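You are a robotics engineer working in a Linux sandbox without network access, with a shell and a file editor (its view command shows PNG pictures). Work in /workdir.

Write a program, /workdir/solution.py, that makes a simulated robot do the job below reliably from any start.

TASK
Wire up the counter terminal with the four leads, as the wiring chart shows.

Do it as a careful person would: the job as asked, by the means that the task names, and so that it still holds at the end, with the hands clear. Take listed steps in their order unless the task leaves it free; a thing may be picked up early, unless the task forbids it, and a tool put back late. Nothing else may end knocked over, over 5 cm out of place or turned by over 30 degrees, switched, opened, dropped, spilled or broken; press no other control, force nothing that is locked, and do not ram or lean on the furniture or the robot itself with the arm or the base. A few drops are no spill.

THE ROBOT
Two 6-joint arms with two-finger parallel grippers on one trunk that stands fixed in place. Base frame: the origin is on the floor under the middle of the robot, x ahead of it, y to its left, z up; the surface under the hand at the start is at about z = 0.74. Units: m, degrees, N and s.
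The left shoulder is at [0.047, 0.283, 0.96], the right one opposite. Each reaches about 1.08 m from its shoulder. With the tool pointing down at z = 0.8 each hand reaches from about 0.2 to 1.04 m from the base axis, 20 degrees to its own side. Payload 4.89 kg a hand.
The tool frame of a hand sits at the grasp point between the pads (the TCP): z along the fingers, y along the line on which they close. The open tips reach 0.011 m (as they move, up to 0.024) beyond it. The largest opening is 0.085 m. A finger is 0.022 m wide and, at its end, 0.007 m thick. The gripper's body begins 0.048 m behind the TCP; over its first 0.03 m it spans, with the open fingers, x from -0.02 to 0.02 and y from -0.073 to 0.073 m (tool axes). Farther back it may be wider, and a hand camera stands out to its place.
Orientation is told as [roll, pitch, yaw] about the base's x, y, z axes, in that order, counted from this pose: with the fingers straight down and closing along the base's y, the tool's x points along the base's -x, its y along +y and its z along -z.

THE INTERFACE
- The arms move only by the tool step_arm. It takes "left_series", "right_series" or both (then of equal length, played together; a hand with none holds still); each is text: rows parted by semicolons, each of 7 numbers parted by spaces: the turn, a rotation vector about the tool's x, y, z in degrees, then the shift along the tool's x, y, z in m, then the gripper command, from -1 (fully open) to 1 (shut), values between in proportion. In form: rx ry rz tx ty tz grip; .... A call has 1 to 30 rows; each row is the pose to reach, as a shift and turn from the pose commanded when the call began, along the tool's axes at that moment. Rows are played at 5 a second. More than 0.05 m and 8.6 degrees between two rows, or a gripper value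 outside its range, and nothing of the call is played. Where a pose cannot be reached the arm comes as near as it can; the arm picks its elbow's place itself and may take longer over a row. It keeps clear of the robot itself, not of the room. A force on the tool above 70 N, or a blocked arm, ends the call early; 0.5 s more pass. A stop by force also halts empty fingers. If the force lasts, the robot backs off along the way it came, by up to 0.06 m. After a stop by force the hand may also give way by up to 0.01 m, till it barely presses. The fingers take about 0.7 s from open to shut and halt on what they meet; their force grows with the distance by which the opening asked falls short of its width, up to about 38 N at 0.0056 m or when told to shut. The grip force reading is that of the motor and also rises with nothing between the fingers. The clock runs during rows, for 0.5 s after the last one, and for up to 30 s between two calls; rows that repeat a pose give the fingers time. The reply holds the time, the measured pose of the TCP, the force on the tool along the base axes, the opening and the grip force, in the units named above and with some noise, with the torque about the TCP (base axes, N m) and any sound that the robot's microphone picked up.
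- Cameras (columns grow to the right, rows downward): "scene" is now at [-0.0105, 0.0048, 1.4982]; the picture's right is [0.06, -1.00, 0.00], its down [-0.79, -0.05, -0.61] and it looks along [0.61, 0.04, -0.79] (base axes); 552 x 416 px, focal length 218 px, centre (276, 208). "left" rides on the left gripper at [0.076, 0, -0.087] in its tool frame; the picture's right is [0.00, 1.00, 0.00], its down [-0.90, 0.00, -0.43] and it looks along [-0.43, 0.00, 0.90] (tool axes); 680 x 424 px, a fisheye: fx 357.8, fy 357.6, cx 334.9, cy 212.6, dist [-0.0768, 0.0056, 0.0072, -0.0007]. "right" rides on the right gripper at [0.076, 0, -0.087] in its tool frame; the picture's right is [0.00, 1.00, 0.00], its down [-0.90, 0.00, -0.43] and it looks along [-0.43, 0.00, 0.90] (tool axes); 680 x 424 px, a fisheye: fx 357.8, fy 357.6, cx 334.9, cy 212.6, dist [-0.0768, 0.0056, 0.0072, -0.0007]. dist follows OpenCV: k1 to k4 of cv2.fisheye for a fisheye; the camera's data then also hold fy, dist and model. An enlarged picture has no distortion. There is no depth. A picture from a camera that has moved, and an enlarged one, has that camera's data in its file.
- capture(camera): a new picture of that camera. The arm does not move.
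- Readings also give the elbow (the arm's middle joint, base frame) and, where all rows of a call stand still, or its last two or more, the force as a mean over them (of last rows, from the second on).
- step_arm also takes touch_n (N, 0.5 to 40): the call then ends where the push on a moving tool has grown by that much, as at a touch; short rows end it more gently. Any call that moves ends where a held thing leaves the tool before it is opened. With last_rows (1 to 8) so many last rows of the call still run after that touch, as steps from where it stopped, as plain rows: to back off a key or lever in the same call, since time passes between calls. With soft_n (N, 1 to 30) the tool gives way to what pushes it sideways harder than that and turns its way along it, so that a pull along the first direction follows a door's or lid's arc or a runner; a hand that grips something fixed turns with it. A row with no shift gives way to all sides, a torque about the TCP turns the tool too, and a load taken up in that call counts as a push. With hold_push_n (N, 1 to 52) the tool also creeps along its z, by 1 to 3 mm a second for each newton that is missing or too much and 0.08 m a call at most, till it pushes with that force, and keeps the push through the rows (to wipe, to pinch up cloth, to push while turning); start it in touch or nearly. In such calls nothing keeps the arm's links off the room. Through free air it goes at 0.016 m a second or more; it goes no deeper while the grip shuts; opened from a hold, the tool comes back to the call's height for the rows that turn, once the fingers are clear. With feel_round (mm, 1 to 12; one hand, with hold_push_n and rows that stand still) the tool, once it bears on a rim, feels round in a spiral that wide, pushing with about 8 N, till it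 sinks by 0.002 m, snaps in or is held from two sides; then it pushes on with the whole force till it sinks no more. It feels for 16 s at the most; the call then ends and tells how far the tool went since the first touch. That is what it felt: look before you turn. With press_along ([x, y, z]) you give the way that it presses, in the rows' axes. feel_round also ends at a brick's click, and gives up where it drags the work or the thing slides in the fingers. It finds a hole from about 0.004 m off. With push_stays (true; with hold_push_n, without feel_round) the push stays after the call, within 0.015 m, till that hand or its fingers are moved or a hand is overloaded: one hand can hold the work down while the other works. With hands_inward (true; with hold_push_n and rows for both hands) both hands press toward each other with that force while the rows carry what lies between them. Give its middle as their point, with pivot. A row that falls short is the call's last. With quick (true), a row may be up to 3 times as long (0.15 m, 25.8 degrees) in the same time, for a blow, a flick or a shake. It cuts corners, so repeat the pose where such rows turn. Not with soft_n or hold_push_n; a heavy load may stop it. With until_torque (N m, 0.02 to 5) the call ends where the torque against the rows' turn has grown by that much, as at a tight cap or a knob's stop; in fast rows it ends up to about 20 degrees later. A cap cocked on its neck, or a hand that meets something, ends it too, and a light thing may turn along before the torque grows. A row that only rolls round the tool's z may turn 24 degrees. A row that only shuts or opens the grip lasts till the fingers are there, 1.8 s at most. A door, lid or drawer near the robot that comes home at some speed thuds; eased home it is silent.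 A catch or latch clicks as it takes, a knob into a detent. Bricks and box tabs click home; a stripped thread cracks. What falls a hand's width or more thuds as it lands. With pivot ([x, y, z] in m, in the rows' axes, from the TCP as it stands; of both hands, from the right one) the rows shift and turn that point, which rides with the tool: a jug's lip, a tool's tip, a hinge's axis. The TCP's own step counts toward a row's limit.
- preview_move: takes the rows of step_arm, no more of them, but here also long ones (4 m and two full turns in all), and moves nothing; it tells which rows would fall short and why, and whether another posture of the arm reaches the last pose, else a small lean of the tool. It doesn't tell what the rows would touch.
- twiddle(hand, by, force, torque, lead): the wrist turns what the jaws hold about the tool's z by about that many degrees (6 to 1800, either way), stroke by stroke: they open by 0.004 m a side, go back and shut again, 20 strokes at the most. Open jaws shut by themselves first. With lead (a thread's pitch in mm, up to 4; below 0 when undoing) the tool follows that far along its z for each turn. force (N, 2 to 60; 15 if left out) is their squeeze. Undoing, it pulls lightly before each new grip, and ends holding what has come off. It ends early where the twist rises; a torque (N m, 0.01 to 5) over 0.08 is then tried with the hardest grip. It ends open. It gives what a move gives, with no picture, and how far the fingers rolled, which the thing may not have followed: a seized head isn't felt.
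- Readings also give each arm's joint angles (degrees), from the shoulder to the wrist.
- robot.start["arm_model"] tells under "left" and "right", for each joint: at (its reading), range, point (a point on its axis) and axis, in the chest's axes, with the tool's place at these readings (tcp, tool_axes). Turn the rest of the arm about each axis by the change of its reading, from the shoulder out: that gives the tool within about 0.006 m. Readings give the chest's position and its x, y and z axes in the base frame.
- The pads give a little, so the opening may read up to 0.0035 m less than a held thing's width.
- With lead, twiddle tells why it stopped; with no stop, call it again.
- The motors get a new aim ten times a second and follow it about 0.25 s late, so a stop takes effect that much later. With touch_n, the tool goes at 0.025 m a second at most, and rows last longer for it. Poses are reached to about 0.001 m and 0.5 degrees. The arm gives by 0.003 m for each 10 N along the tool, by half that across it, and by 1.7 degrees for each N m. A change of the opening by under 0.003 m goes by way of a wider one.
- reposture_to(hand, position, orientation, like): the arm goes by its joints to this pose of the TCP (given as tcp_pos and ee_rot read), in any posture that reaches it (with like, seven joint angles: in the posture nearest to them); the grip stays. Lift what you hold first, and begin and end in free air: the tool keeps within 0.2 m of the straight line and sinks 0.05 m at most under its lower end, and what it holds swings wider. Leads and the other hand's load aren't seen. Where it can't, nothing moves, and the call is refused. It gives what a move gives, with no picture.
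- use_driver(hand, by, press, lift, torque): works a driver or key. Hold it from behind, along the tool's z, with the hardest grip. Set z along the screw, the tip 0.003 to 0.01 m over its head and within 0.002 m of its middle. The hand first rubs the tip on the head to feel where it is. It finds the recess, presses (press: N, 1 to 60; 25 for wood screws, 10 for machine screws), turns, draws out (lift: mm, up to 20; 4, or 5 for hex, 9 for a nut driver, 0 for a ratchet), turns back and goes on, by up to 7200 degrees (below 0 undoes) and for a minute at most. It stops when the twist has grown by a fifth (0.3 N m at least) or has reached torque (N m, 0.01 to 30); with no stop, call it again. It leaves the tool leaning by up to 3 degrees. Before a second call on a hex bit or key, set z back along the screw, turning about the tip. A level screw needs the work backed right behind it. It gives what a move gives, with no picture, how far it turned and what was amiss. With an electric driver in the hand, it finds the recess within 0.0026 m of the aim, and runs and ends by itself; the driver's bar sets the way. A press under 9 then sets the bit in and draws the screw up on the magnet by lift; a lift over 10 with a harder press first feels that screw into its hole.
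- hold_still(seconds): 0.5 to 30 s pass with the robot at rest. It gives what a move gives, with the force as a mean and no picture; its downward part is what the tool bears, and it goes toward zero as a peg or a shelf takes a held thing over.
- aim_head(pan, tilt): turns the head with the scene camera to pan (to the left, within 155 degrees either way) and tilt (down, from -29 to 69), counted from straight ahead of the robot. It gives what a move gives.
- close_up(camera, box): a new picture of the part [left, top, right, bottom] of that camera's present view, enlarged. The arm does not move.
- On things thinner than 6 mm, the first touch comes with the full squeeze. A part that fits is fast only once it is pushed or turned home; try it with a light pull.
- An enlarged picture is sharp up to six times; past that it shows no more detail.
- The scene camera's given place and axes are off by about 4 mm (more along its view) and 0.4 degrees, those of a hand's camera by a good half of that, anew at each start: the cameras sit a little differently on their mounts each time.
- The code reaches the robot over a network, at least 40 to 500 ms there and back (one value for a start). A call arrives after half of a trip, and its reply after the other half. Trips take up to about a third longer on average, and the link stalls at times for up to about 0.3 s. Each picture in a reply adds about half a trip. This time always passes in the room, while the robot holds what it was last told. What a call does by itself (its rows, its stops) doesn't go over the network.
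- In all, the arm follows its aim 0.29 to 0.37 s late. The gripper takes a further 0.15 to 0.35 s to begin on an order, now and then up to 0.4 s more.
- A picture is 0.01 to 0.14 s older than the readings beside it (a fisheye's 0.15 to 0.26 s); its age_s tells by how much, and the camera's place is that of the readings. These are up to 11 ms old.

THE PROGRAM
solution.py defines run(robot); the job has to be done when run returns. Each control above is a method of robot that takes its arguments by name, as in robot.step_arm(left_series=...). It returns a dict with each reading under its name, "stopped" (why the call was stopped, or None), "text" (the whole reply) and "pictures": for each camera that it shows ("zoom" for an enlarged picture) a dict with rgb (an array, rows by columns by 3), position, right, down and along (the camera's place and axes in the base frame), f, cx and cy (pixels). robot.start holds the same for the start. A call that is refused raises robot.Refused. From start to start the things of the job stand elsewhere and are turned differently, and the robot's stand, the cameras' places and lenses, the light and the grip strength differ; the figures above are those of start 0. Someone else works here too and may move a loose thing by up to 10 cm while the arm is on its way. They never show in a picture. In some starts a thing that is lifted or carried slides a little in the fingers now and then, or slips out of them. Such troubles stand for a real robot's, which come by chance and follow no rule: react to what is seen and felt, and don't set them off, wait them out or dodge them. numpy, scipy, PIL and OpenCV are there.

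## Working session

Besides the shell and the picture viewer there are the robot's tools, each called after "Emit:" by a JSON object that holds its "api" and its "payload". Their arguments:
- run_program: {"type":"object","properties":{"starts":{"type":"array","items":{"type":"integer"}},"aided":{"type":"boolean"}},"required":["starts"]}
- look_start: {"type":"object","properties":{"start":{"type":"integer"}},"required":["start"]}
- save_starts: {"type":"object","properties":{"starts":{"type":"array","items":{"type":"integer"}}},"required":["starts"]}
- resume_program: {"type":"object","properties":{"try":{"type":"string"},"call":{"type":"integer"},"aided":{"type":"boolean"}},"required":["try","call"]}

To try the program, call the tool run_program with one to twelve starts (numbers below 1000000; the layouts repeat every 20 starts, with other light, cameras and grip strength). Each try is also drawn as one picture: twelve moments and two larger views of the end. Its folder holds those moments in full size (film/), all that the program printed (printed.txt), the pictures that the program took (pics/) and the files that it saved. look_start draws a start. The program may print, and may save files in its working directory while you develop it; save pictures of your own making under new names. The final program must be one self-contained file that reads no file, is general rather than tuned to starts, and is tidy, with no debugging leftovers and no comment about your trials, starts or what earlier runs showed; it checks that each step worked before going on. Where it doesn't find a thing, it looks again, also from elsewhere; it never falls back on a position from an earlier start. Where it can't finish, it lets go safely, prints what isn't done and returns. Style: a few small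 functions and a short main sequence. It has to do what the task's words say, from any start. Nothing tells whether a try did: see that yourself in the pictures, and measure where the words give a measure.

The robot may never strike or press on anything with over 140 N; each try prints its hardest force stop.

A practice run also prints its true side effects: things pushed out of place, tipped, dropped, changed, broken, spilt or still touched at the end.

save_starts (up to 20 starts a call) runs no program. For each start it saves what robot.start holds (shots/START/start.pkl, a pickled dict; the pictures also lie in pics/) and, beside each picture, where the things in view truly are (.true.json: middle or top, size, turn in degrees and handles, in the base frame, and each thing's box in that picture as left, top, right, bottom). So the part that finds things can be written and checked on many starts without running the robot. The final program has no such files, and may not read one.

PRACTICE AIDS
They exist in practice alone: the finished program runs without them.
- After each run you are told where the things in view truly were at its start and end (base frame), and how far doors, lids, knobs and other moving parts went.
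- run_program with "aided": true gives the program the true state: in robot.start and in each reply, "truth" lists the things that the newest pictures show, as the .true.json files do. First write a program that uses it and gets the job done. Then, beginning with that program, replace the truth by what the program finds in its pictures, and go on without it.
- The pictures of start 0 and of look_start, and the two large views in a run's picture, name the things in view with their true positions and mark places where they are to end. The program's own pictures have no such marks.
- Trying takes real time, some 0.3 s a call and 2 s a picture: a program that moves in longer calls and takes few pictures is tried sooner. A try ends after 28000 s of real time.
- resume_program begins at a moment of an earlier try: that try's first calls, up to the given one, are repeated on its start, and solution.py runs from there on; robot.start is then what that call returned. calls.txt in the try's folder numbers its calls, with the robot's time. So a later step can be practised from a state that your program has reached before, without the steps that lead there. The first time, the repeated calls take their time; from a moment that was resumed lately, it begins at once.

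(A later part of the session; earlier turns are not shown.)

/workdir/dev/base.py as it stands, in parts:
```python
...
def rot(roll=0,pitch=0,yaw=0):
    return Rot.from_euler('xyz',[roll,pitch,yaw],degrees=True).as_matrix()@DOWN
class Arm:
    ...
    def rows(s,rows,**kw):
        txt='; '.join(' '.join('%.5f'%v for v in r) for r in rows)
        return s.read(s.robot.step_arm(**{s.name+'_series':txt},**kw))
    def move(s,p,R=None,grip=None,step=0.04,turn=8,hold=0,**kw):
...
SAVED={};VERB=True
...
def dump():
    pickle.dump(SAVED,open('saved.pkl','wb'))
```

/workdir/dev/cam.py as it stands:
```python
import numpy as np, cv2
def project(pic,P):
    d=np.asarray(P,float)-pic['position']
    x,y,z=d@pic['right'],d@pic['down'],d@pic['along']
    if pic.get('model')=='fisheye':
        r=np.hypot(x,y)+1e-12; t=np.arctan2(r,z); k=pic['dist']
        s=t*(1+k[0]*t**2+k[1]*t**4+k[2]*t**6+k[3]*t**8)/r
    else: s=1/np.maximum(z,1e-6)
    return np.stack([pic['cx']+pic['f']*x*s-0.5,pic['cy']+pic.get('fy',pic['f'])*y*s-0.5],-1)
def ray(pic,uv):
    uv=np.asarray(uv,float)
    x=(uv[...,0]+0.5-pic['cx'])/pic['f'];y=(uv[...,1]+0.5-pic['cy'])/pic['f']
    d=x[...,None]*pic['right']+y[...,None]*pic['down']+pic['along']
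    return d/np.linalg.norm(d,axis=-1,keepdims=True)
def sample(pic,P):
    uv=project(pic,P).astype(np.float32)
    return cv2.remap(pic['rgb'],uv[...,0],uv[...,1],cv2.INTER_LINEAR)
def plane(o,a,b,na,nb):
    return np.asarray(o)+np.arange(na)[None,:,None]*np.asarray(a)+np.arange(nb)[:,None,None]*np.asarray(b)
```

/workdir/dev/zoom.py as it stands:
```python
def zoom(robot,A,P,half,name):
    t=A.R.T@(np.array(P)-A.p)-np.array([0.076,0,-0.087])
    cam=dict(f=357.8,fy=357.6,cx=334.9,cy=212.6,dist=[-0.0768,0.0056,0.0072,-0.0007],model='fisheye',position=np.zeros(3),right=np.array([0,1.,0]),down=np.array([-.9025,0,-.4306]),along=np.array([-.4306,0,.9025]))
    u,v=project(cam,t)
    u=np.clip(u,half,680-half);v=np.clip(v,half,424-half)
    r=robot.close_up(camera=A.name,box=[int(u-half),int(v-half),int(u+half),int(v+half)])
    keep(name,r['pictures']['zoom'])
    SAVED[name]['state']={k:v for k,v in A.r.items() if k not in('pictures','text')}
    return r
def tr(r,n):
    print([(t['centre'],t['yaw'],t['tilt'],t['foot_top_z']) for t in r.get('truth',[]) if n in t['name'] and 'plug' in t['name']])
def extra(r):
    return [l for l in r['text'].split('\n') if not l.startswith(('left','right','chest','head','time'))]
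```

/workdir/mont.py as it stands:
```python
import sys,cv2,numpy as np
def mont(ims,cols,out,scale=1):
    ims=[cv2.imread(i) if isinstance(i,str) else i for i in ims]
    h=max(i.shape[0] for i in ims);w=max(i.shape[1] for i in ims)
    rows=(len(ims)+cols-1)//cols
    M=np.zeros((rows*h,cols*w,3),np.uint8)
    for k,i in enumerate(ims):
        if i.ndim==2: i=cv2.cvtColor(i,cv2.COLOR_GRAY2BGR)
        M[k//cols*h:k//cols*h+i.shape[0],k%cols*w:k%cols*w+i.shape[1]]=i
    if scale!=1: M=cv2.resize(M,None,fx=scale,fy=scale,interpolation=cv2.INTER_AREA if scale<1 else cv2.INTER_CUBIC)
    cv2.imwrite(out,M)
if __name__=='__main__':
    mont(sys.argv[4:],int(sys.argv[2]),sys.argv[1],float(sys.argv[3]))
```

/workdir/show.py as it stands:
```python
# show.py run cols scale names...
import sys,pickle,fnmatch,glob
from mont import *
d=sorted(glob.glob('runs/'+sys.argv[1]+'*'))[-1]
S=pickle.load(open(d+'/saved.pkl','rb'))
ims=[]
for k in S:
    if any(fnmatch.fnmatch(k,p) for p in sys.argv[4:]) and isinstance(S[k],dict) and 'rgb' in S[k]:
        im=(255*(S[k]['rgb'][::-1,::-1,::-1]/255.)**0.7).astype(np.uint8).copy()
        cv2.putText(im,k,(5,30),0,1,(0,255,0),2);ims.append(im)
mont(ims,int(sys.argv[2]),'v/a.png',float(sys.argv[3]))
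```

```bash
cd /workdir; head -c 1500 runs/007*/printed.txt; head -3 runs/006*/calls.txt; tail -3 runs/006*/calls.txt
```

```text
right hand would fall short: row 2, 3 (row 2: joint 6 at its end (1 is at the shoulder); short by 0.002 m and 53.0 degrees; no clear posture reaches the last pose from here)
{'stopped': None, 'text': 'every row is in reach', 'every row is in reach': '', 'pictures': {}}
0.7308 [0.01, -0.2, -0.1] []|0.7319 [0.18, -0.11, 0.03] []|0.7328 [0.12, -0.37, -0.21] []|0.7336 [0.26, -0.37, -0.11] []|0.7329 [0.08, -0.15, -0.46] []|0.7318 [0.04, 0.02, -0.15] []|0.7309 [0.01, 0.09, -0.1] []|0.7301 [-0.42, -0.39, 0.14] []|0.729 [-0.02, -0.12, -0.44] []|0.728 [-0.15, 0.02, -0.24] []|0.7271 [0.17, -0.12, 0.1] []|0.7262 [0.08, -0.08, -0.19] []|0.725 [-0.06, -0.16, 0.04] []|0.7242 [-0.08, -0.04, -0.21] []|0.7231 [-0.04, -0.22, -0.09] []|0.7221 [-0.06, 0.06, -0.14] []|0.7211 [0.0, -0.12, 0.01] []|0.7201 [-0.33, 0.14, 0.18] []|0.7192 [0.0, -0.09, 0.12] []|0.7181 [0.09, 0.02, -0.25] []|0.7181 [-0.08, 0.11, 0.05] []|0.7171 [0.12, 0.04, -0.08] []|
 2 0 [0.7414 0.0022 0.7998] [0.7472 0.0023 0.8   ] [-2.6  0.6  0.1] stopped in row 14 (right hand): the force on the tool changed by as much as was asked; the commanded pose now lies on the row's line, as far along as the tool got ["stopped in row 14 (right hand): the force on the tool changed by as much as was asked; the commanded pose now lies on the row's line, as far along as the tool got"] [([0.581, -0.016, 0.746], 7.0, 90, [0.74, 0.752]), ([0.755, 0.002, 0.779], -90.0, 89, [0.773, 0.786])]

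 3 0 [0.7411 0.003  0.7995] [0.7469 0.0025 0.8001] [-1.5  0.71 2.3 s step_arm
2 5.6 s step_arm
3 5.8 s close_up
89 135.7 s step_arm
90 135.9 s close_up
91 136.3 s close_up
```

```bash
cd /workdir; cat dev/base.py dev/cam.py dev/zoom.py > solution.py; cat >> solution.py <<'E'
VERB=False
def run(robot):
    L=Arm(robot,'left');R=Arm(robot,'right')
    T=[t for t in robot.start['truth'] if 'plug' in t['name']]
    R.move([0.45,-0.5,1.1])
    for A,i,sg,n in((L,3,1,'blue'),(R,5,-1,'red')):
        c=np.array(T[i]['centre'])
        G=rot(0,-6,0)
        p=np.array([min(c[0]-0.002,0.73-0.022),c[1],0.785])
        A.move(p+[-0.03,0,0.1],G,grip=0.9);A.move(p+[-0.02,0,0.01],G);A.move(p,G)
        r=A.move(p-[0,0,0.015],G,step=0.001,touch_n=3);print(A.p,A.f,r['stopped'] and r['stopped'][:40])
        tr(zoom(robot,A,c,120,n+'0'),n)
        for k in (1,2):
            r=A.move(A.p-[0.04,0,0],A.R,step=0.004,hold_push_n=5);print(A.p,A.f,extra(r))
            tr(zoom(robot,A,A.p-[0,0,0.03],120,n+str(k)),n)
        A.move(A.p+[0,0,0.04],G)
        tr(zoom(robot,A,A.p-[0,0,0.07],120,n+'3'),n)
        A.move([0.45,sg*0.5,1.1],rot())
    dump()
E
```

```text
(no output)
```

Emit:
{"api": "run_program", "payload": {"starts": [0], "aided": true}}

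```text
start 0: the program ran to its end; ended at 44 s after 25 calls; force stops 0; side effects: none; picture: runs/008_start0/film.png
truly, at the start (base frame, m): black power lead middle [0.386, 0.222, 0.742]; black power plug middle [0.431, 0.086, 0.746], turned -152.0 degrees; black power plug middle [0.473, 0.109, 0.746], turned -152.0 degrees; blue network lead middle [0.705, 0.254, 0.742]; blue network plug middle [0.668, 0.136, 0.747], turned 154.0 degrees; blue network plug middle [0.711, 0.115, 0.747], turned 154.0 degrees; red video lead middle [0.697, -0.333, 0.742]; red video plug middle [0.665, -0.206, 0.746], turned 7.0 degrees; red video plug middle [0.712, -0.2, 0.746], turned 7.0 degrees; white printer lead middle [0.453, -0.168, 0.742]; white printer plug middle [0.445, -0.021, 0.746], turned -6.0 degrees; white printer plug middle [0.493, -0.026, 0.746], turned -6.0 degrees
truly, at the end (base frame, m): black power lead middle [0.386, 0.222, 0.742]; black power plug middle [0.431, 0.086, 0.746], turned -152.0 degrees; black power plug middle [0.473, 0.109, 0.746], turned -152.0 degrees; blue network lead middle [0.699, 0.256, 0.742]; blue network plug middle [0.637, 0.15, 0.747], turned 133.0 degrees; blue network plug middle [0.703, 0.117, 0.747], turned 156.0 degrees; red video lead middle [0.689, -0.335, 0.742]; red video plug middle [0.613, -0.218, 0.746], turned 30.0 degrees; red video plug middle [0.705, -0.201, 0.746], turned 9.0 degrees; white printer lead middle [0.453, -0.168, 0.742]; white printer plug middle [0.445, -0.021, 0.746], turned -6.0 degrees; white printer plug middle [0.493, -0.026, 0.746], turned -6.0 degrees
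[0.7081 0.1147 0.7789] [1.4 1.5 0.8] stopped in row 10 (left hand): the force
[([0.668, 0.136, 0.747], 154.0, 90, [0.74, 0.754]), ([0.711, 0.115, 0.747], 154.0, 90, [0.74, 0.754])]
[0.6683 0.1151 0.7747] [-0.4 -0.5 -0.9] []
[([0.661, 0.139, 0.747], 148.0, 90, [0.74, 0.754]), ([0.703, 0.117, 0.747], 156.0, 90, [0.74, 0.754])]
[0.6316 0.115  0.765 ] [ 3.4 -0.5  6.2] []
[([0.638, 0.149, 0.747], 133.0, 90, [0.74, 0.754]), ([0.703, 0.117, 0.747], 156.0, 90, [0.74, 0.754])]
[([0.637, 0.15, 0.747], 133.0, 90, [0.74, 0.754]), ([0.703, 0.117, 0.747], 156.0, 90, [0.74, 0.754])]
[ 0.7078 -0.2003  0.7769] [-0.2 -0.6  0.2] stopped in row 11 (right hand): the forc
[([0.665, -0.206, 0.746], 7.0, 90, [0.74, 0.752]), ([0.713, -0.2, 0.746], 7.0, 90, [0.74, 0.752])]
[ 0.6694 -0.2008  0.7706] [0.6 0.7 0. ] []
[([0.65, -0.208, 0.746], 13.0, 90, [0.74, 0.752]), ([0.705, -0.201, 0.746], 9.0, 90, [0.74, 0.752])]
[ 0.6312 -0.2007  0.7654] [ 4.7 -0.4  6.6] []
[([0.615, -0.218, 0.746], 29.0, 90, [0.74, 0.752]), ([0.705, -0.201, 0.746], 9.0, 90, [0.74, 0.752])]
[([0.613, -0.218, 0.746], 30.0, 90, [0.74, 0.752]), ([0.705, -0.201, 0.746], 9.0, 90, [0.74, 0.752])]
```

```bash
cd /workdir; python3 show.py 0 4 0.5 '*'
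```

```text
(no output)
```

View /workdir/v/a.png

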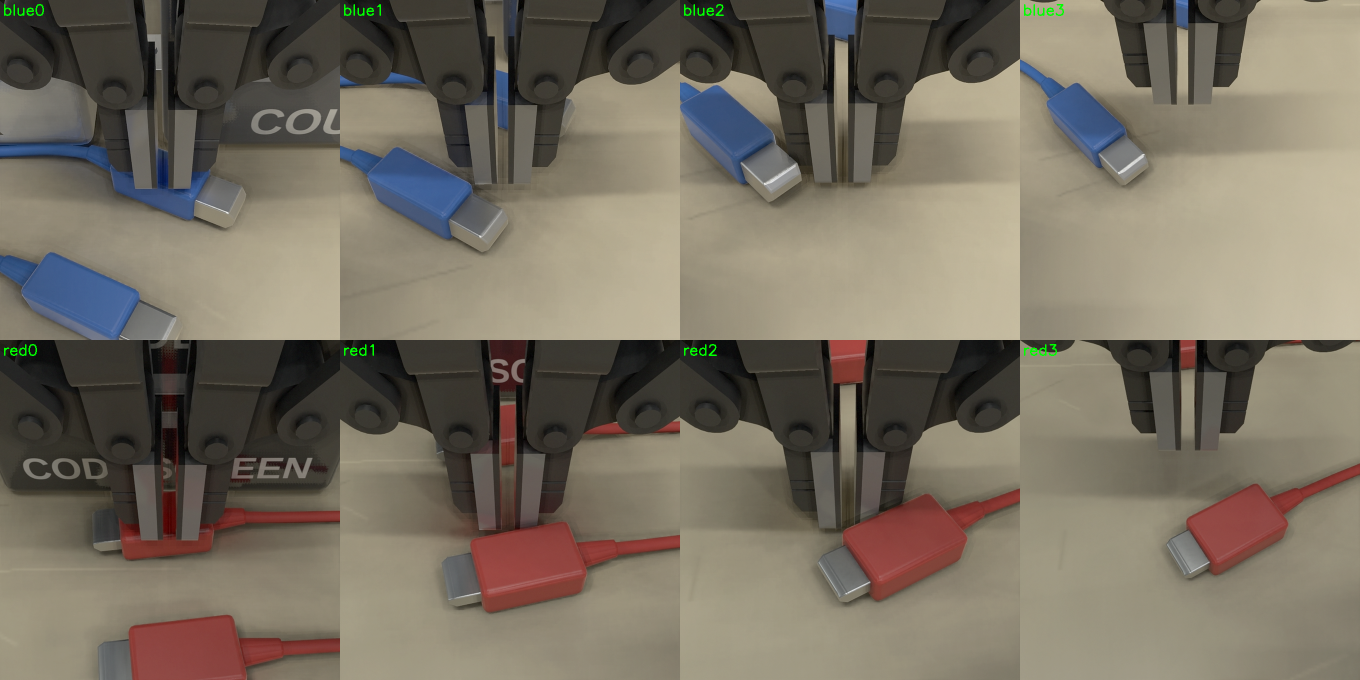

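```bash
cd /workdir; cat dev/base.py dev/cam.py dev/zoom.py > solution.py; cat >> solution.py <<'E'
VERB=False
def run(robot):
    L=Arm(robot,'left');R=Arm(robot,'right')
    T=[t for t in robot.start['truth'] if 'plug' in t['name']]
    X=0.73 if T[3]['centre'][0]<0.73 else 0.83
    R.move([0.45,-0.5,1.1])
    for A,i,sg,n in((L,3,1,'blue'),(R,5,-1,'red'),(L,1,1,'black'),(R,7,-1,'white'))[:4 if X<0.8 else 1]:
        c=np.array(T[i]['centre']);yaw=np.radians(T[i]['yaw']+90)
        if n!='blue': c+=0.0015*np.array([np.cos(yaw),np.sin(yaw),0])
        G=rot(0,-6,0)
        p=np.array([min(c[0]-0.002,X-0.021),c[1],0.785])
        A.move(p+[-0.03,0,0.1],G,grip=0.05);A.move(p+[-0.02,0,0.01],G);A.move(p,G)
        r=A.move(p-[0,0,0.02],G,step=0.001,touch_n=2);print(A.p,A.f,r['stopped'] and r['stopped'][:40])
        tr(zoom(robot,A,c,120,n+'0'),n)
        r=A.move(A.p,A.R,grip=1);print(A.p,A.f,A.w,extra(r))
        zoom(robot,A,c,120,n+'1')
        r=A.move(A.p-[0.08,0,-0.001],A.R,step=0.008);print(A.p,A.f,A.w,extra(r))
        tr(zoom(robot,A,A.p-[0,0,0.03],120,n+'2'),n)
        r=A.move(A.p,A.R,grip=0.05)
        A.move(A.p+[0,0,0.04],G)
        A.move([0.45,sg*0.5,1.1],rot())
    dump()
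E
```

```text
(no output)
```

Emit:
{"api": "run_program", "payload": {"starts": [0,10], "aided": true}}

```text
start 0: the program ran to its end; ended at 90 s after 49 calls; force stops 0; side effects: none; picture: runs/009_start0/film.png
truly, at the start (base frame, m): black power lead middle [0.386, 0.222, 0.742]; black power plug middle [0.431, 0.086, 0.746], turned -152.0 degrees; black power plug middle [0.473, 0.109, 0.746], turned -152.0 degrees; blue network lead middle [0.705, 0.254, 0.742]; blue network plug middle [0.668, 0.136, 0.747], turned 154.0 degrees; blue network plug middle [0.711, 0.115, 0.747], turned 154.0 degrees; red video lead middle [0.697, -0.333, 0.742]; red video plug middle [0.665, -0.206, 0.746], turned 7.0 degrees; red video plug middle [0.712, -0.2, 0.746], turned 7.0 degrees; white printer lead middle [0.453, -0.168, 0.742]; white printer plug middle [0.445, -0.021, 0.746], turned -6.0 degrees; white printer plug middle [0.493, -0.026, 0.746], turned -6.0 degrees
truly, at the end (base frame, m): black power lead middle [0.35, 0.233, 0.742]; black power plug middle [0.373, 0.089, 0.746], turned -169.0 degrees; black power plug middle [0.394, 0.104, 0.746], turned -166.0 degrees; blue network lead middle [0.701, 0.248, 0.742]; blue network plug middle [0.668, 0.136, 0.747], turned 154.0 degrees; blue network plug middle [0.713, 0.104, 0.747], turned 166.0 degrees; red video lead middle [0.66, -0.329, 0.742]; red video plug middle [0.606, -0.211, 0.746], turned 19.0 degrees; red video plug middle [0.633, -0.199, 0.746], turned 16.0 degrees; white printer lead middle [0.427, -0.168, 0.742]; white printer plug middle [0.395, -0.023, 0.746], turned 7.0 degrees; white printer plug middle [0.413, -0.025, 0.746], turned 5.0 degrees
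[0.7088 0.1146 0.7734] [0.7 0.3 1. ] stopped in row 14 (left hand): the force
[([0.668, 0.136, 0.747], 154.0, 90, [0.74, 0.754]), ([0.711, 0.115, 0.748], 154.0, 87, [0.739, 0.756])]
[0.7091 0.114  0.7771] [-0.5 -1.9  8. ] 0.0 []
[0.7024 0.116  0.7776] [-0.6  0.2  0.2] 0.0 ['stopped in row 3 (left hand): the held thing left the tool; the commanded pose is now the measured one']
[([0.668, 0.136, 0.747], 154.0, 90, [0.74, 0.754]), ([0.713, 0.104, 0.747], 167.0, 90, [0.74, 0.754])]
[ 0.7098 -0.1987  0.7711] [-0.3 -0.5 -0.1] stopped in row 17 (right hand): the forc
[([0.665, -0.206, 0.746], 7.0, 90, [0.74, 0.752]), ([0.713, -0.2, 0.746], 7.0, 90, [0.74, 0.752])]
[ 0.7099 -0.1983  0.7737] [-0.8  0.7  6.2] 0.0309 []
[ 0.63   -0.199   0.7733] [1.2 0.5 3.4] 0.0305 []
[([0.607, -0.211, 0.746], 19.0, 90, [0.74, 0.752]), ([0.634, -0.2, 0.746], 2.0, 89, [0.74, 0.753])]
[0.4714 0.1068 0.7718] [-0.3  0.7  1.3] stopped in row 16 (left hand): the force
[([0.431, 0.086, 0.746], -152.0, 90, [0.74, 0.753]), ([0.473, 0.109, 0.748], -152.0, 94, [0.739, 0.756])]
[0.4714 0.107  0.7735] [0.6 0.3 4.2] 0.0319 []
[0.3922 0.1068 0.7735] [1.7 0.1 3.7] 0.0319 []
[([0.375, 0.089, 0.746], -168.0, 90, [0.74, 0.753]), ([0.396, 0.108, 0.747], -145.0, 94, [0.739, 0.756])]
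[ 0.4912 -0.0253  0.7717] [-0.4 -0.6  0.7] stopped in row 16 (right hand): the forc
[([0.445, -0.021, 0.746], -6.0, 90, [0.74, 0.752]), ([0.493, -0.026, 0.746], -6.0, 91, [0.74, 0.752])]
[ 0.4912 -0.025   0.7733] [-0.2 -0.6  4.7] 0.0301 []
[ 0.4117 -0.0247  0.7734] [1.1 0.6 3.1] 0.0301 []
[([0.395, -0.023, 0.746], 7.0, 90, [0.74, 0.752]), ([0.414, -0.026, 0.746], -2.0, 90, [0.74, 0.752])]

start 10: the program ran to its end; ended at 22 s after 13 calls; force stops 0; side effects: none; picture: runs/009_start10/film.png
truly, at the start (base frame, m): black power lead middle [0.546, 0.076, 0.742]; black power plug middle [0.548, -0.067, 0.746], turned -169.0 degrees; black power plug middle [0.595, -0.058, 0.746], turned -169.0 degrees; blue network lead middle [0.804, 0.137, 0.742]; blue network plug middle [0.772, 0.015, 0.747], turned 162.0 degrees; blue network plug middle [0.817, 0.0, 0.747], turned 162.0 degrees; red video lead middle [0.644, -0.329, 0.745]; red video plug middle [0.696, -0.206, 0.746], turned -35.0 degrees; red video plug middle [0.735, -0.234, 0.746], turned -34.0 degrees; white printer lead middle [0.609, -0.32, 0.742]; white printer plug middle [0.534, -0.193, 0.746], turned 17.0 degrees; white printer plug middle [0.579, -0.174, 0.746], turned 21.0 degrees
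truly, at the end (base frame, m): black power lead middle [0.546, 0.076, 0.742]; black power plug middle [0.548, -0.067, 0.746], turned -169.0 degrees; black power plug middle [0.595, -0.058, 0.746], turned -169.0 degrees; blue network lead middle [0.8, 0.134, 0.742]; blue network plug middle [0.765, 0.016, 0.747], turned 157.0 degrees; blue network plug middle [0.814, -0.008, 0.747], turned 169.0 degrees; red video lead middle [0.644, -0.329, 0.745]; red video plug middle [0.696, -0.206, 0.746], turned -35.0 degrees; red video plug middle [0.735, -0.234, 0.746], turned -34.0 degrees; white printer lead middle [0.609, -0.32, 0.742]; white printer plug middle [0.534, -0.193, 0.746], turned 17.0 degrees; white printer plug middle [0.579, -0.174, 0.746], turned 21.0 degrees
[ 0.8108 -0.0013  0.7735] [-0.8  0.6  0.1] stopped in row 16 (left hand): the force
[([0.772, 0.015, 0.747], 162.0, 90, [0.74, 0.754]), ([0.817, 0.0, 0.748], 162.0, 87, [0.739, 0.756])]
[ 0.8107 -0.0001  0.7745] [-0.6  0.   2.6] 0.0332 []
[ 0.7868 -0.0004  0.7748] [ 0.6  0.3 -0.5] 0.0 ['stopped in row 6 (left hand): the held thing left the tool; the commanded pose is now the measured one']
[([0.765, 0.016, 0.747], 157.0, 90, [0.74, 0.754]), ([0.814, -0.008, 0.747], 169.0, 90, [0.74, 0.754])]
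```

```bash
cd /workdir; cat runs/009_start0/printed.txt | head -12;  python3 show.py 009_start0 6 0.4 '*'
```

```text
[0.7088 0.1146 0.7734] [0.7 0.3 1. ] stopped in row 14 (left hand): the force
[([0.668, 0.136, 0.747], 154.0, 90, [0.74, 0.754]), ([0.711, 0.115, 0.748], 154.0, 87, [0.739, 0.756])]
[0.7091 0.114  0.7771] [-0.5 -1.9  8. ] 0.0 []
[0.7024 0.116  0.7776] [-0.6  0.2  0.2] 0.0 ['stopped in row 3 (left hand): the held thing left the tool; the commanded pose is now the measured one']
[([0.668, 0.136, 0.747], 154.0, 90, [0.74, 0.754]), ([0.713, 0.104, 0.747], 167.0, 90, [0.74, 0.754])]
[ 0.7098 -0.1987  0.7711] [-0.3 -0.5 -0.1] stopped in row 17 (right hand): the forc
[([0.665, -0.206, 0.746], 7.0, 90, [0.74, 0.752]), ([0.713, -0.2, 0.746], 7.0, 90, [0.74, 0.752])]
[ 0.7099 -0.1983  0.7737] [-0.8  0.7  6.2] 0.0309 []
[ 0.63   -0.199   0.7733] [1.2 0.5 3.4] 0.0305 []
[([0.607, -0.211, 0.746], 19.0, 90, [0.74, 0.752]), ([0.634, -0.2, 0.746], 2.0, 89, [0.74, 0.753])]
[0.4714 0.1068 0.7718] [-0.3  0.7  1.3] stopped in row 16 (left hand): the force
[([0.431, 0.086, 0.746], -152.0, 90, [0.74, 0.753]), ([0.473, 0.109, 0.748], -152.0, 94, [0.739, 0.756])]
```

View /workdir/v/a.png

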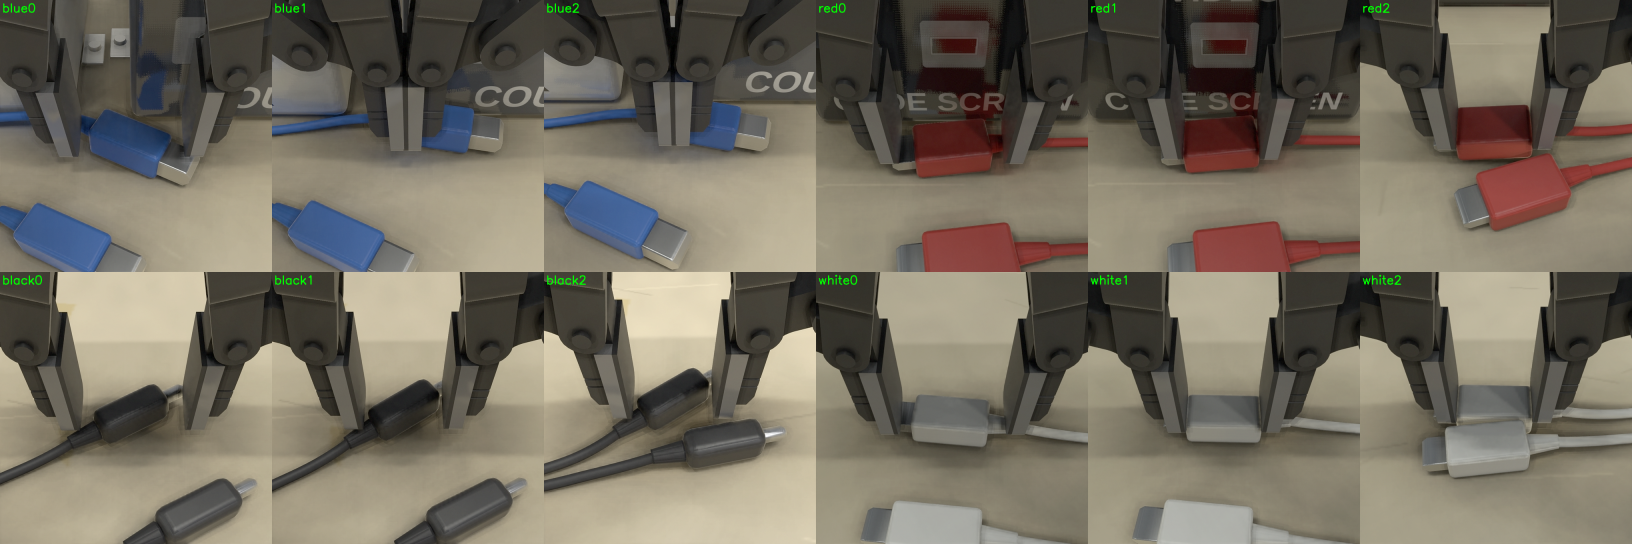

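```bash
cd /workdir
cat > dev/rows.py <<'E'
ROWS=[(.73,0),(.78,0),(.73,0),(.83,0),(.73,0),(.78,0),(.78,0),(.73,-.1),(.73,.05),(.73,0),(.83,-.1),(.83,0),(.73,.1),(.78,.05),(.73,0),(.83,.1),(.73,0),(.73,0),(.73,0),(.73,0)]
E
cat > dev/col.py <<'E'
import sys; sys.path.insert(0,'.')
from mont import *
from dev.cam import *
from dev.rows import ROWS
import pickle,json
np.set_printoptions(precision=2,suppress=True,linewidth=200)
st={};ims=[]
for n in range(20):
    S=pickle.load(open(f'survey/{n}.pkl','rb'))
    T={}
    for c in('scene','left','right'):
        for t in json.load(open(f'shots/{n}/pics/000_{c}.true.json'))['things']:
            if 'plug' in t['name']:T[tuple(t['centre'])]=t
    for h,y0 in(('left',0.45),('right',0.1)):
        x0=ROWS[n][0]-0.003
        im=sample(S['topz_'+h],plane([x0,y0,0.751],[0,-0.001,0],[-0.001,0,0],550,400))
        bg=cv2.medianBlur(cv2.copyMakeBorder(im,40,0,0,0,cv2.BORDER_REFLECT),71)[40:]
        D=np.log((cv2.GaussianBlur(im.astype(np.float32),(0,0),0.8)+5)/(bg+5.))
        for c,t in T.items():
            i,j=int((x0-c[0])*1000),int((y0-c[1])*1000)
            if 5<i<395 and 60<j<490 and c[0]<0.72: 
                d=D[i-2:i+3,j-2:j+3].mean((0,1));st.setdefault(t['name'],[]).append([d.mean(),d[0]-d[1],d[2]-d[0],d[2]-d[1]])
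        if h=='right' and n in(2,4,6,9,11,16):
            ims+=[im[...,::-1],np.clip((D[...,2]-D[...,0])*1000+60,0,255).astype(np.uint8),np.clip(D[...,2]*400+100,0,255).astype(np.uint8)]
for k,v in st.items():
    v=np.array(v);print(k,len(v),'lum,R-G,B-R,B-G',v.min(0),np.median(v,0),v.max(0))
mont(ims,6,'v/a.png',0.55)
E
python3 dev/col.py
```

```text
black power plug 48 lum,R-G,B-R,B-G [-1.08 -0.08  0.14  0.1 ] [-0.77 -0.06  0.22  0.16] [-0.46 -0.03  0.28  0.2 ]
blue network plug 35 lum,R-G,B-R,B-G [-0.42 -0.62  0.9   0.58] [-0.33 -0.48  1.16  0.68] [-0.17 -0.31  1.37  0.76]
white printer plug 49 lum,R-G,B-R,B-G [ 0.2  -0.09  0.15  0.1 ] [ 0.27 -0.06  0.2   0.13] [ 0.34 -0.04  0.24  0.16]
red video plug 41 lum,R-G,B-R,B-G [-0.58  0.58 -0.81  0.1 ] [-0.45  0.8  -0.66  0.13] [-0.25  0.92 -0.46  0.15]
```

View /workdir/v/a.png

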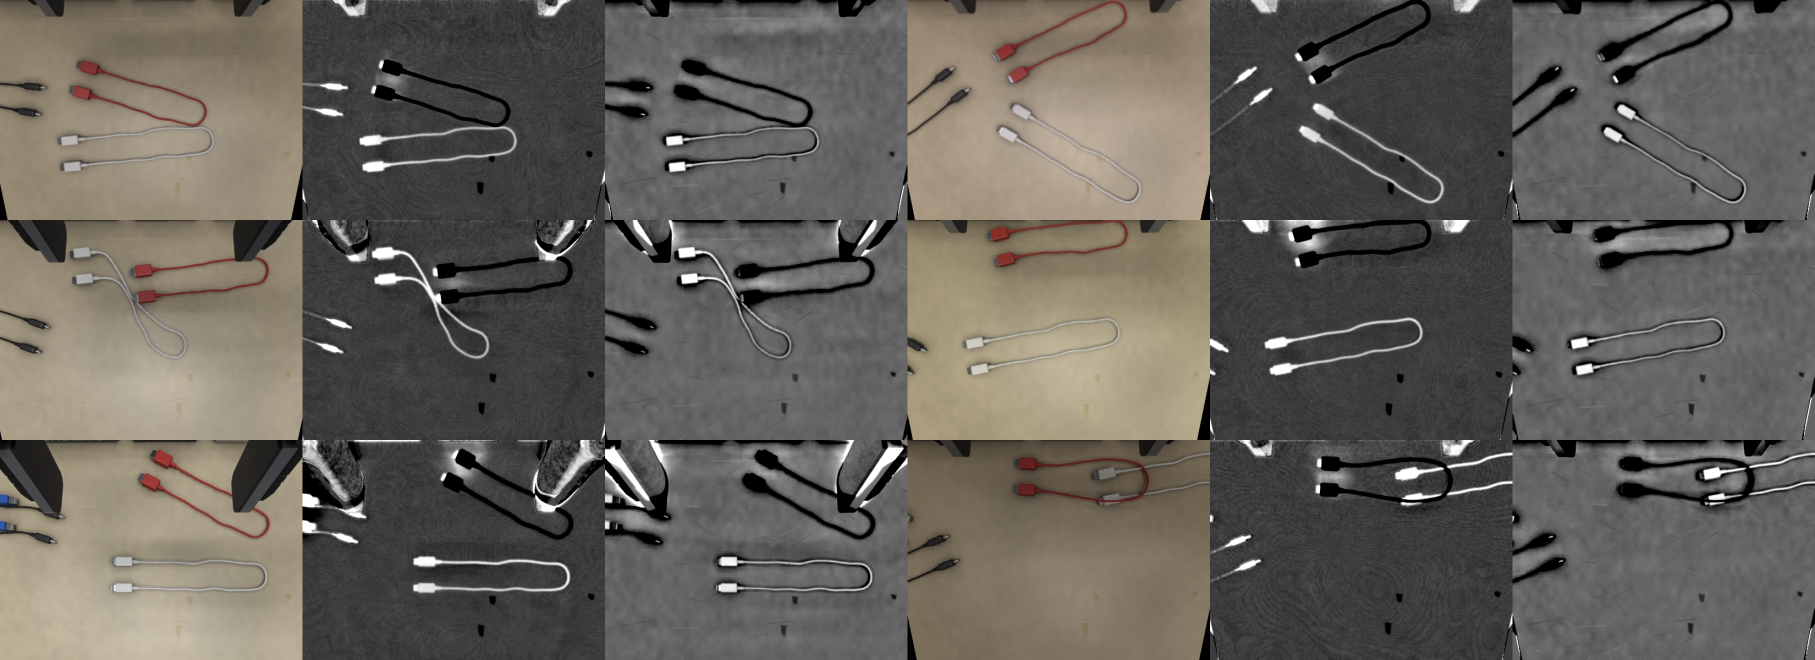

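```bash
cd /workdir; cat dev/base.py dev/cam.py dev/zoom.py > solution.py; cat >> solution.py <<'E'
VERB=False
def run(robot):
    L=Arm(robot,'left');R=Arm(robot,'right');R.grip=1
    G=rot(0,-20,0)
    for dy,dz in [(0,0),(1,0),(3,0),(-2,-4),(0,5)]:
        R.move([0.734,0,0.8004],G,step=0.003)
        R.move([0.741,dy/1000,0.8004+dz/1000],G);p=R.p
        r=R.move([0.763,dy/1000,0.8004+dz/1000],G,step=0.001,touch_n=3);q=R.p;t=r['time_s']
        r=R.rows([[0,0,0,0,0,0,1]]*3,hold_push_n=20,feel_round=5,press_along=[float(v) for v in R.R.T@[1,0,0]])
        print(dy,dz,p,q,R.p,R.f,round(r['time_s']-t,1),extra(r),end=' ')
        tr(zoom(robot,L,[0.77,0,0.778],60,'c'),'red')
    R.move(R.p,R.R,grip=0.35)
    R.move(R.p+[-0.02,0,0.06],G)
    tr(zoom(robot,L,[0.77,0,0.778],60,'c'),'red')
    L.move([0.55,0.3,1.0],rot(0,-50,-90))
    R.move([0.55,-0.05,0.88],rot(0,0,0))
    zoom(robot,L,R.p+[0,0,0.06],100,'side');SAVED['side']['other']=(R.p,R.R)
    R.move([0.55,-0.05,0.88],rot(0,0,90))
    zoom(robot,L,R.p+[0,0,0.06],100,'front');SAVED['front']['other']=(R.p,R.R);print(R.w)
    dump()
E
```

```text
(no output)
```

Emit:
{"api": "resume_program", "payload": {"try": "006_start1", "call": 69, "aided": true}}

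```text
start 1: the program ran to its end; ended at 182 s after 33 calls; force stops 0; side effects: none; picture: runs/010_start1/film.png
truly, at the start (base frame, m): black power lead middle [0.49, 0.168, 0.742]; black power plug middle [0.456, 0.029, 0.746], turned 176.0 degrees; black power plug middle [0.504, 0.026, 0.746], turned 176.0 degrees; blue network lead middle [0.69, 0.264, 0.742]; blue network plug middle [0.635, 0.141, 0.747], turned 166.0 degrees; blue network plug middle [0.681, 0.13, 0.747], turned 166.0 degrees; red video lead middle [0.656, -0.187, 0.742]; red video plug middle [0.612, -0.062, 0.746], turned 9.0 degrees; red video plug middle [0.66, -0.054, 0.746], turned 9.0 degrees; white printer lead middle [0.565, -0.245, 0.742]; white printer plug middle [0.49, -0.117, 0.746], turned 21.0 degrees; white printer plug middle [0.535, -0.1, 0.746], turned 21.0 degrees
truly, at the end (base frame, m): black power lead middle [0.49, 0.168, 0.742]; black power plug middle [0.456, 0.029, 0.746], turned 176.0 degrees; black power plug middle [0.504, 0.026, 0.746], turned 176.0 degrees; blue network lead middle [0.69, 0.264, 0.742]; blue network plug middle [0.635, 0.141, 0.747], turned 166.0 degrees; blue network plug middle [0.681, 0.13, 0.747], turned 166.0 degrees; red video lead middle [0.666, -0.102, 0.752]; red video plug middle [0.577, -0.011, 0.746], turned 11.0 degrees; red video plug middle [0.763, 0.0, 0.781], turned -90.0 degrees; white printer lead middle [0.565, -0.245, 0.742]; white printer plug middle [0.49, -0.117, 0.746], turned 21.0 degrees; white printer plug middle [0.535, -0.1, 0.746], turned 21.0 degrees; wiring chart middle [0.983, 0.054, 0.873], turned -89.0 degrees
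0 0 [ 0.7399 -0.0002  0.8002] [ 0.7487 -0.0003  0.8004] [0.7566 0.0003 0.8021] [-1.1 -0.1  0.6] 4.0 ['the right tool went since the first touch: [0.0071, 0.0004, 0.0016]', 'heard: snap', 'stopped in row 3 (right hand): it sank and bears again, or is held from two sides; the commanded pose is now the measured one'] [([0.58, -0.015, 0.746], 8.0, 90, [0.74, 0.752]), ([0.763, 0.0, 0.781], -90.0, 86, [0.774, 0.789])]
1 0 [0.7411 0.0006 0.7998] [0.748  0.0003 0.8004] [0.757  0.0002 0.8024] [-0.9 -1.8  2.5] 4.6 ['the right tool went since the first touch: [0.0079, -0.0001, 0.0018]', 'heard: snap', 'stopped in row 3 (right hand): it sank and bears again, or is held from two sides; the commanded pose is now the measured one'] [([0.579, -0.014, 0.746], 9.0, 90, [0.74, 0.752]), ([0.763, 0.0, 0.781], -90.0, 86, [0.774, 0.789])]
3 0 [0.7413 0.0025 0.7998] [0.7469 0.0032 0.8004] [0.7571 0.0005 0.803 ] [-1.4 -2.   1.1] 6.6 ['the right tool went since the first touch: [0.01, -0.0029, 0.0025]', 'heard: snap', 'stopped in row 3 (right hand): it sank and bears again, or is held from two sides; the commanded pose is now the measured one'] [([0.578, -0.012, 0.746], 11.0, 90, [0.74, 0.752]), ([0.763, 0.0, 0.782], -90.0, 85, [0.774, 0.79])]
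-2 -4 [ 0.7408 -0.0023  0.7961] [ 0.7469 -0.0015  0.7968] [ 0.7568 -0.0001  0.8019] [-1.3  0.   1. ] 6.8 ['the right tool went since the first touch: [0.0094, 0.0012, 0.0052]', 'heard: snap', 'stopped in row 3 (right hand): it sank and bears again, or is held from two sides; the commanded pose is now the measured one'] [([0.577, -0.012, 0.746], 11.0, 90, [0.74, 0.752]), ([0.763, 0.0, 0.781], -90.0, 87, [0.774, 0.789])]
0 5 [ 0.7404 -0.0007  0.8057] [0.7467 0.0001 0.8052] [0.7567 0.0003 0.8022] [-1.6 -0.2  0.6] 8.3 ['the right tool went since the first touch: [0.0096, 0.0, -0.003]', 'heard: snap', 'stopped in row 3 (right hand): it sank and bears again, or is held from two sides; the commanded pose is now the measured one'] [([0.577, -0.011, 0.746], 11.0, 90, [0.74, 0.752]), ([0.763, 0.0, 0.781], -90.0, 86, [0.774, 0.789])]
[([0.577, -0.011, 0.746], 11.0, 90, [0.74, 0.752]), ([0.763, 0.0, 0.781], -90.0, 87, [0.774, 0.789])]
0.028
```

```bash
cd /workdir; python3 -c "
from mont import *
from dev.cam import *
import pickle
S=pickle.load(open('runs/010_start1/saved.pkl','rb'))
ims=[]
for k,ax in(('side',0),('front',1)):
    p,R=S[k]['other']
    im=sample(S[k],plane(p-0.08*R[:,ax]-0.17*R[:,2],R[:,ax]*0.0004,R[:,2]*0.0004,520,520))[...,::-1]
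    im=(255*(im/255.)**0.6).astype(np.uint8).copy()
    for i in range(11):
        cv2.line(im,(i*50,0),(i*50,520),(0,160,0));cv2.putText(im,str(i*20-80),(i*50,12),0,0.4,(0,0,255))
        cv2.line(im,(0,i*50),(520,i*50),(0,160,0));cv2.putText(im,str(i*20-170),(0,i*50),0,0.4,(0,0,255))
    ims.append(im)
mont(ims+[cv2.resize(S['c']['rgb'][::-1,::-1,::-1],(520,520))],3,'v/a.png')
"
```

```text
(no output)
```

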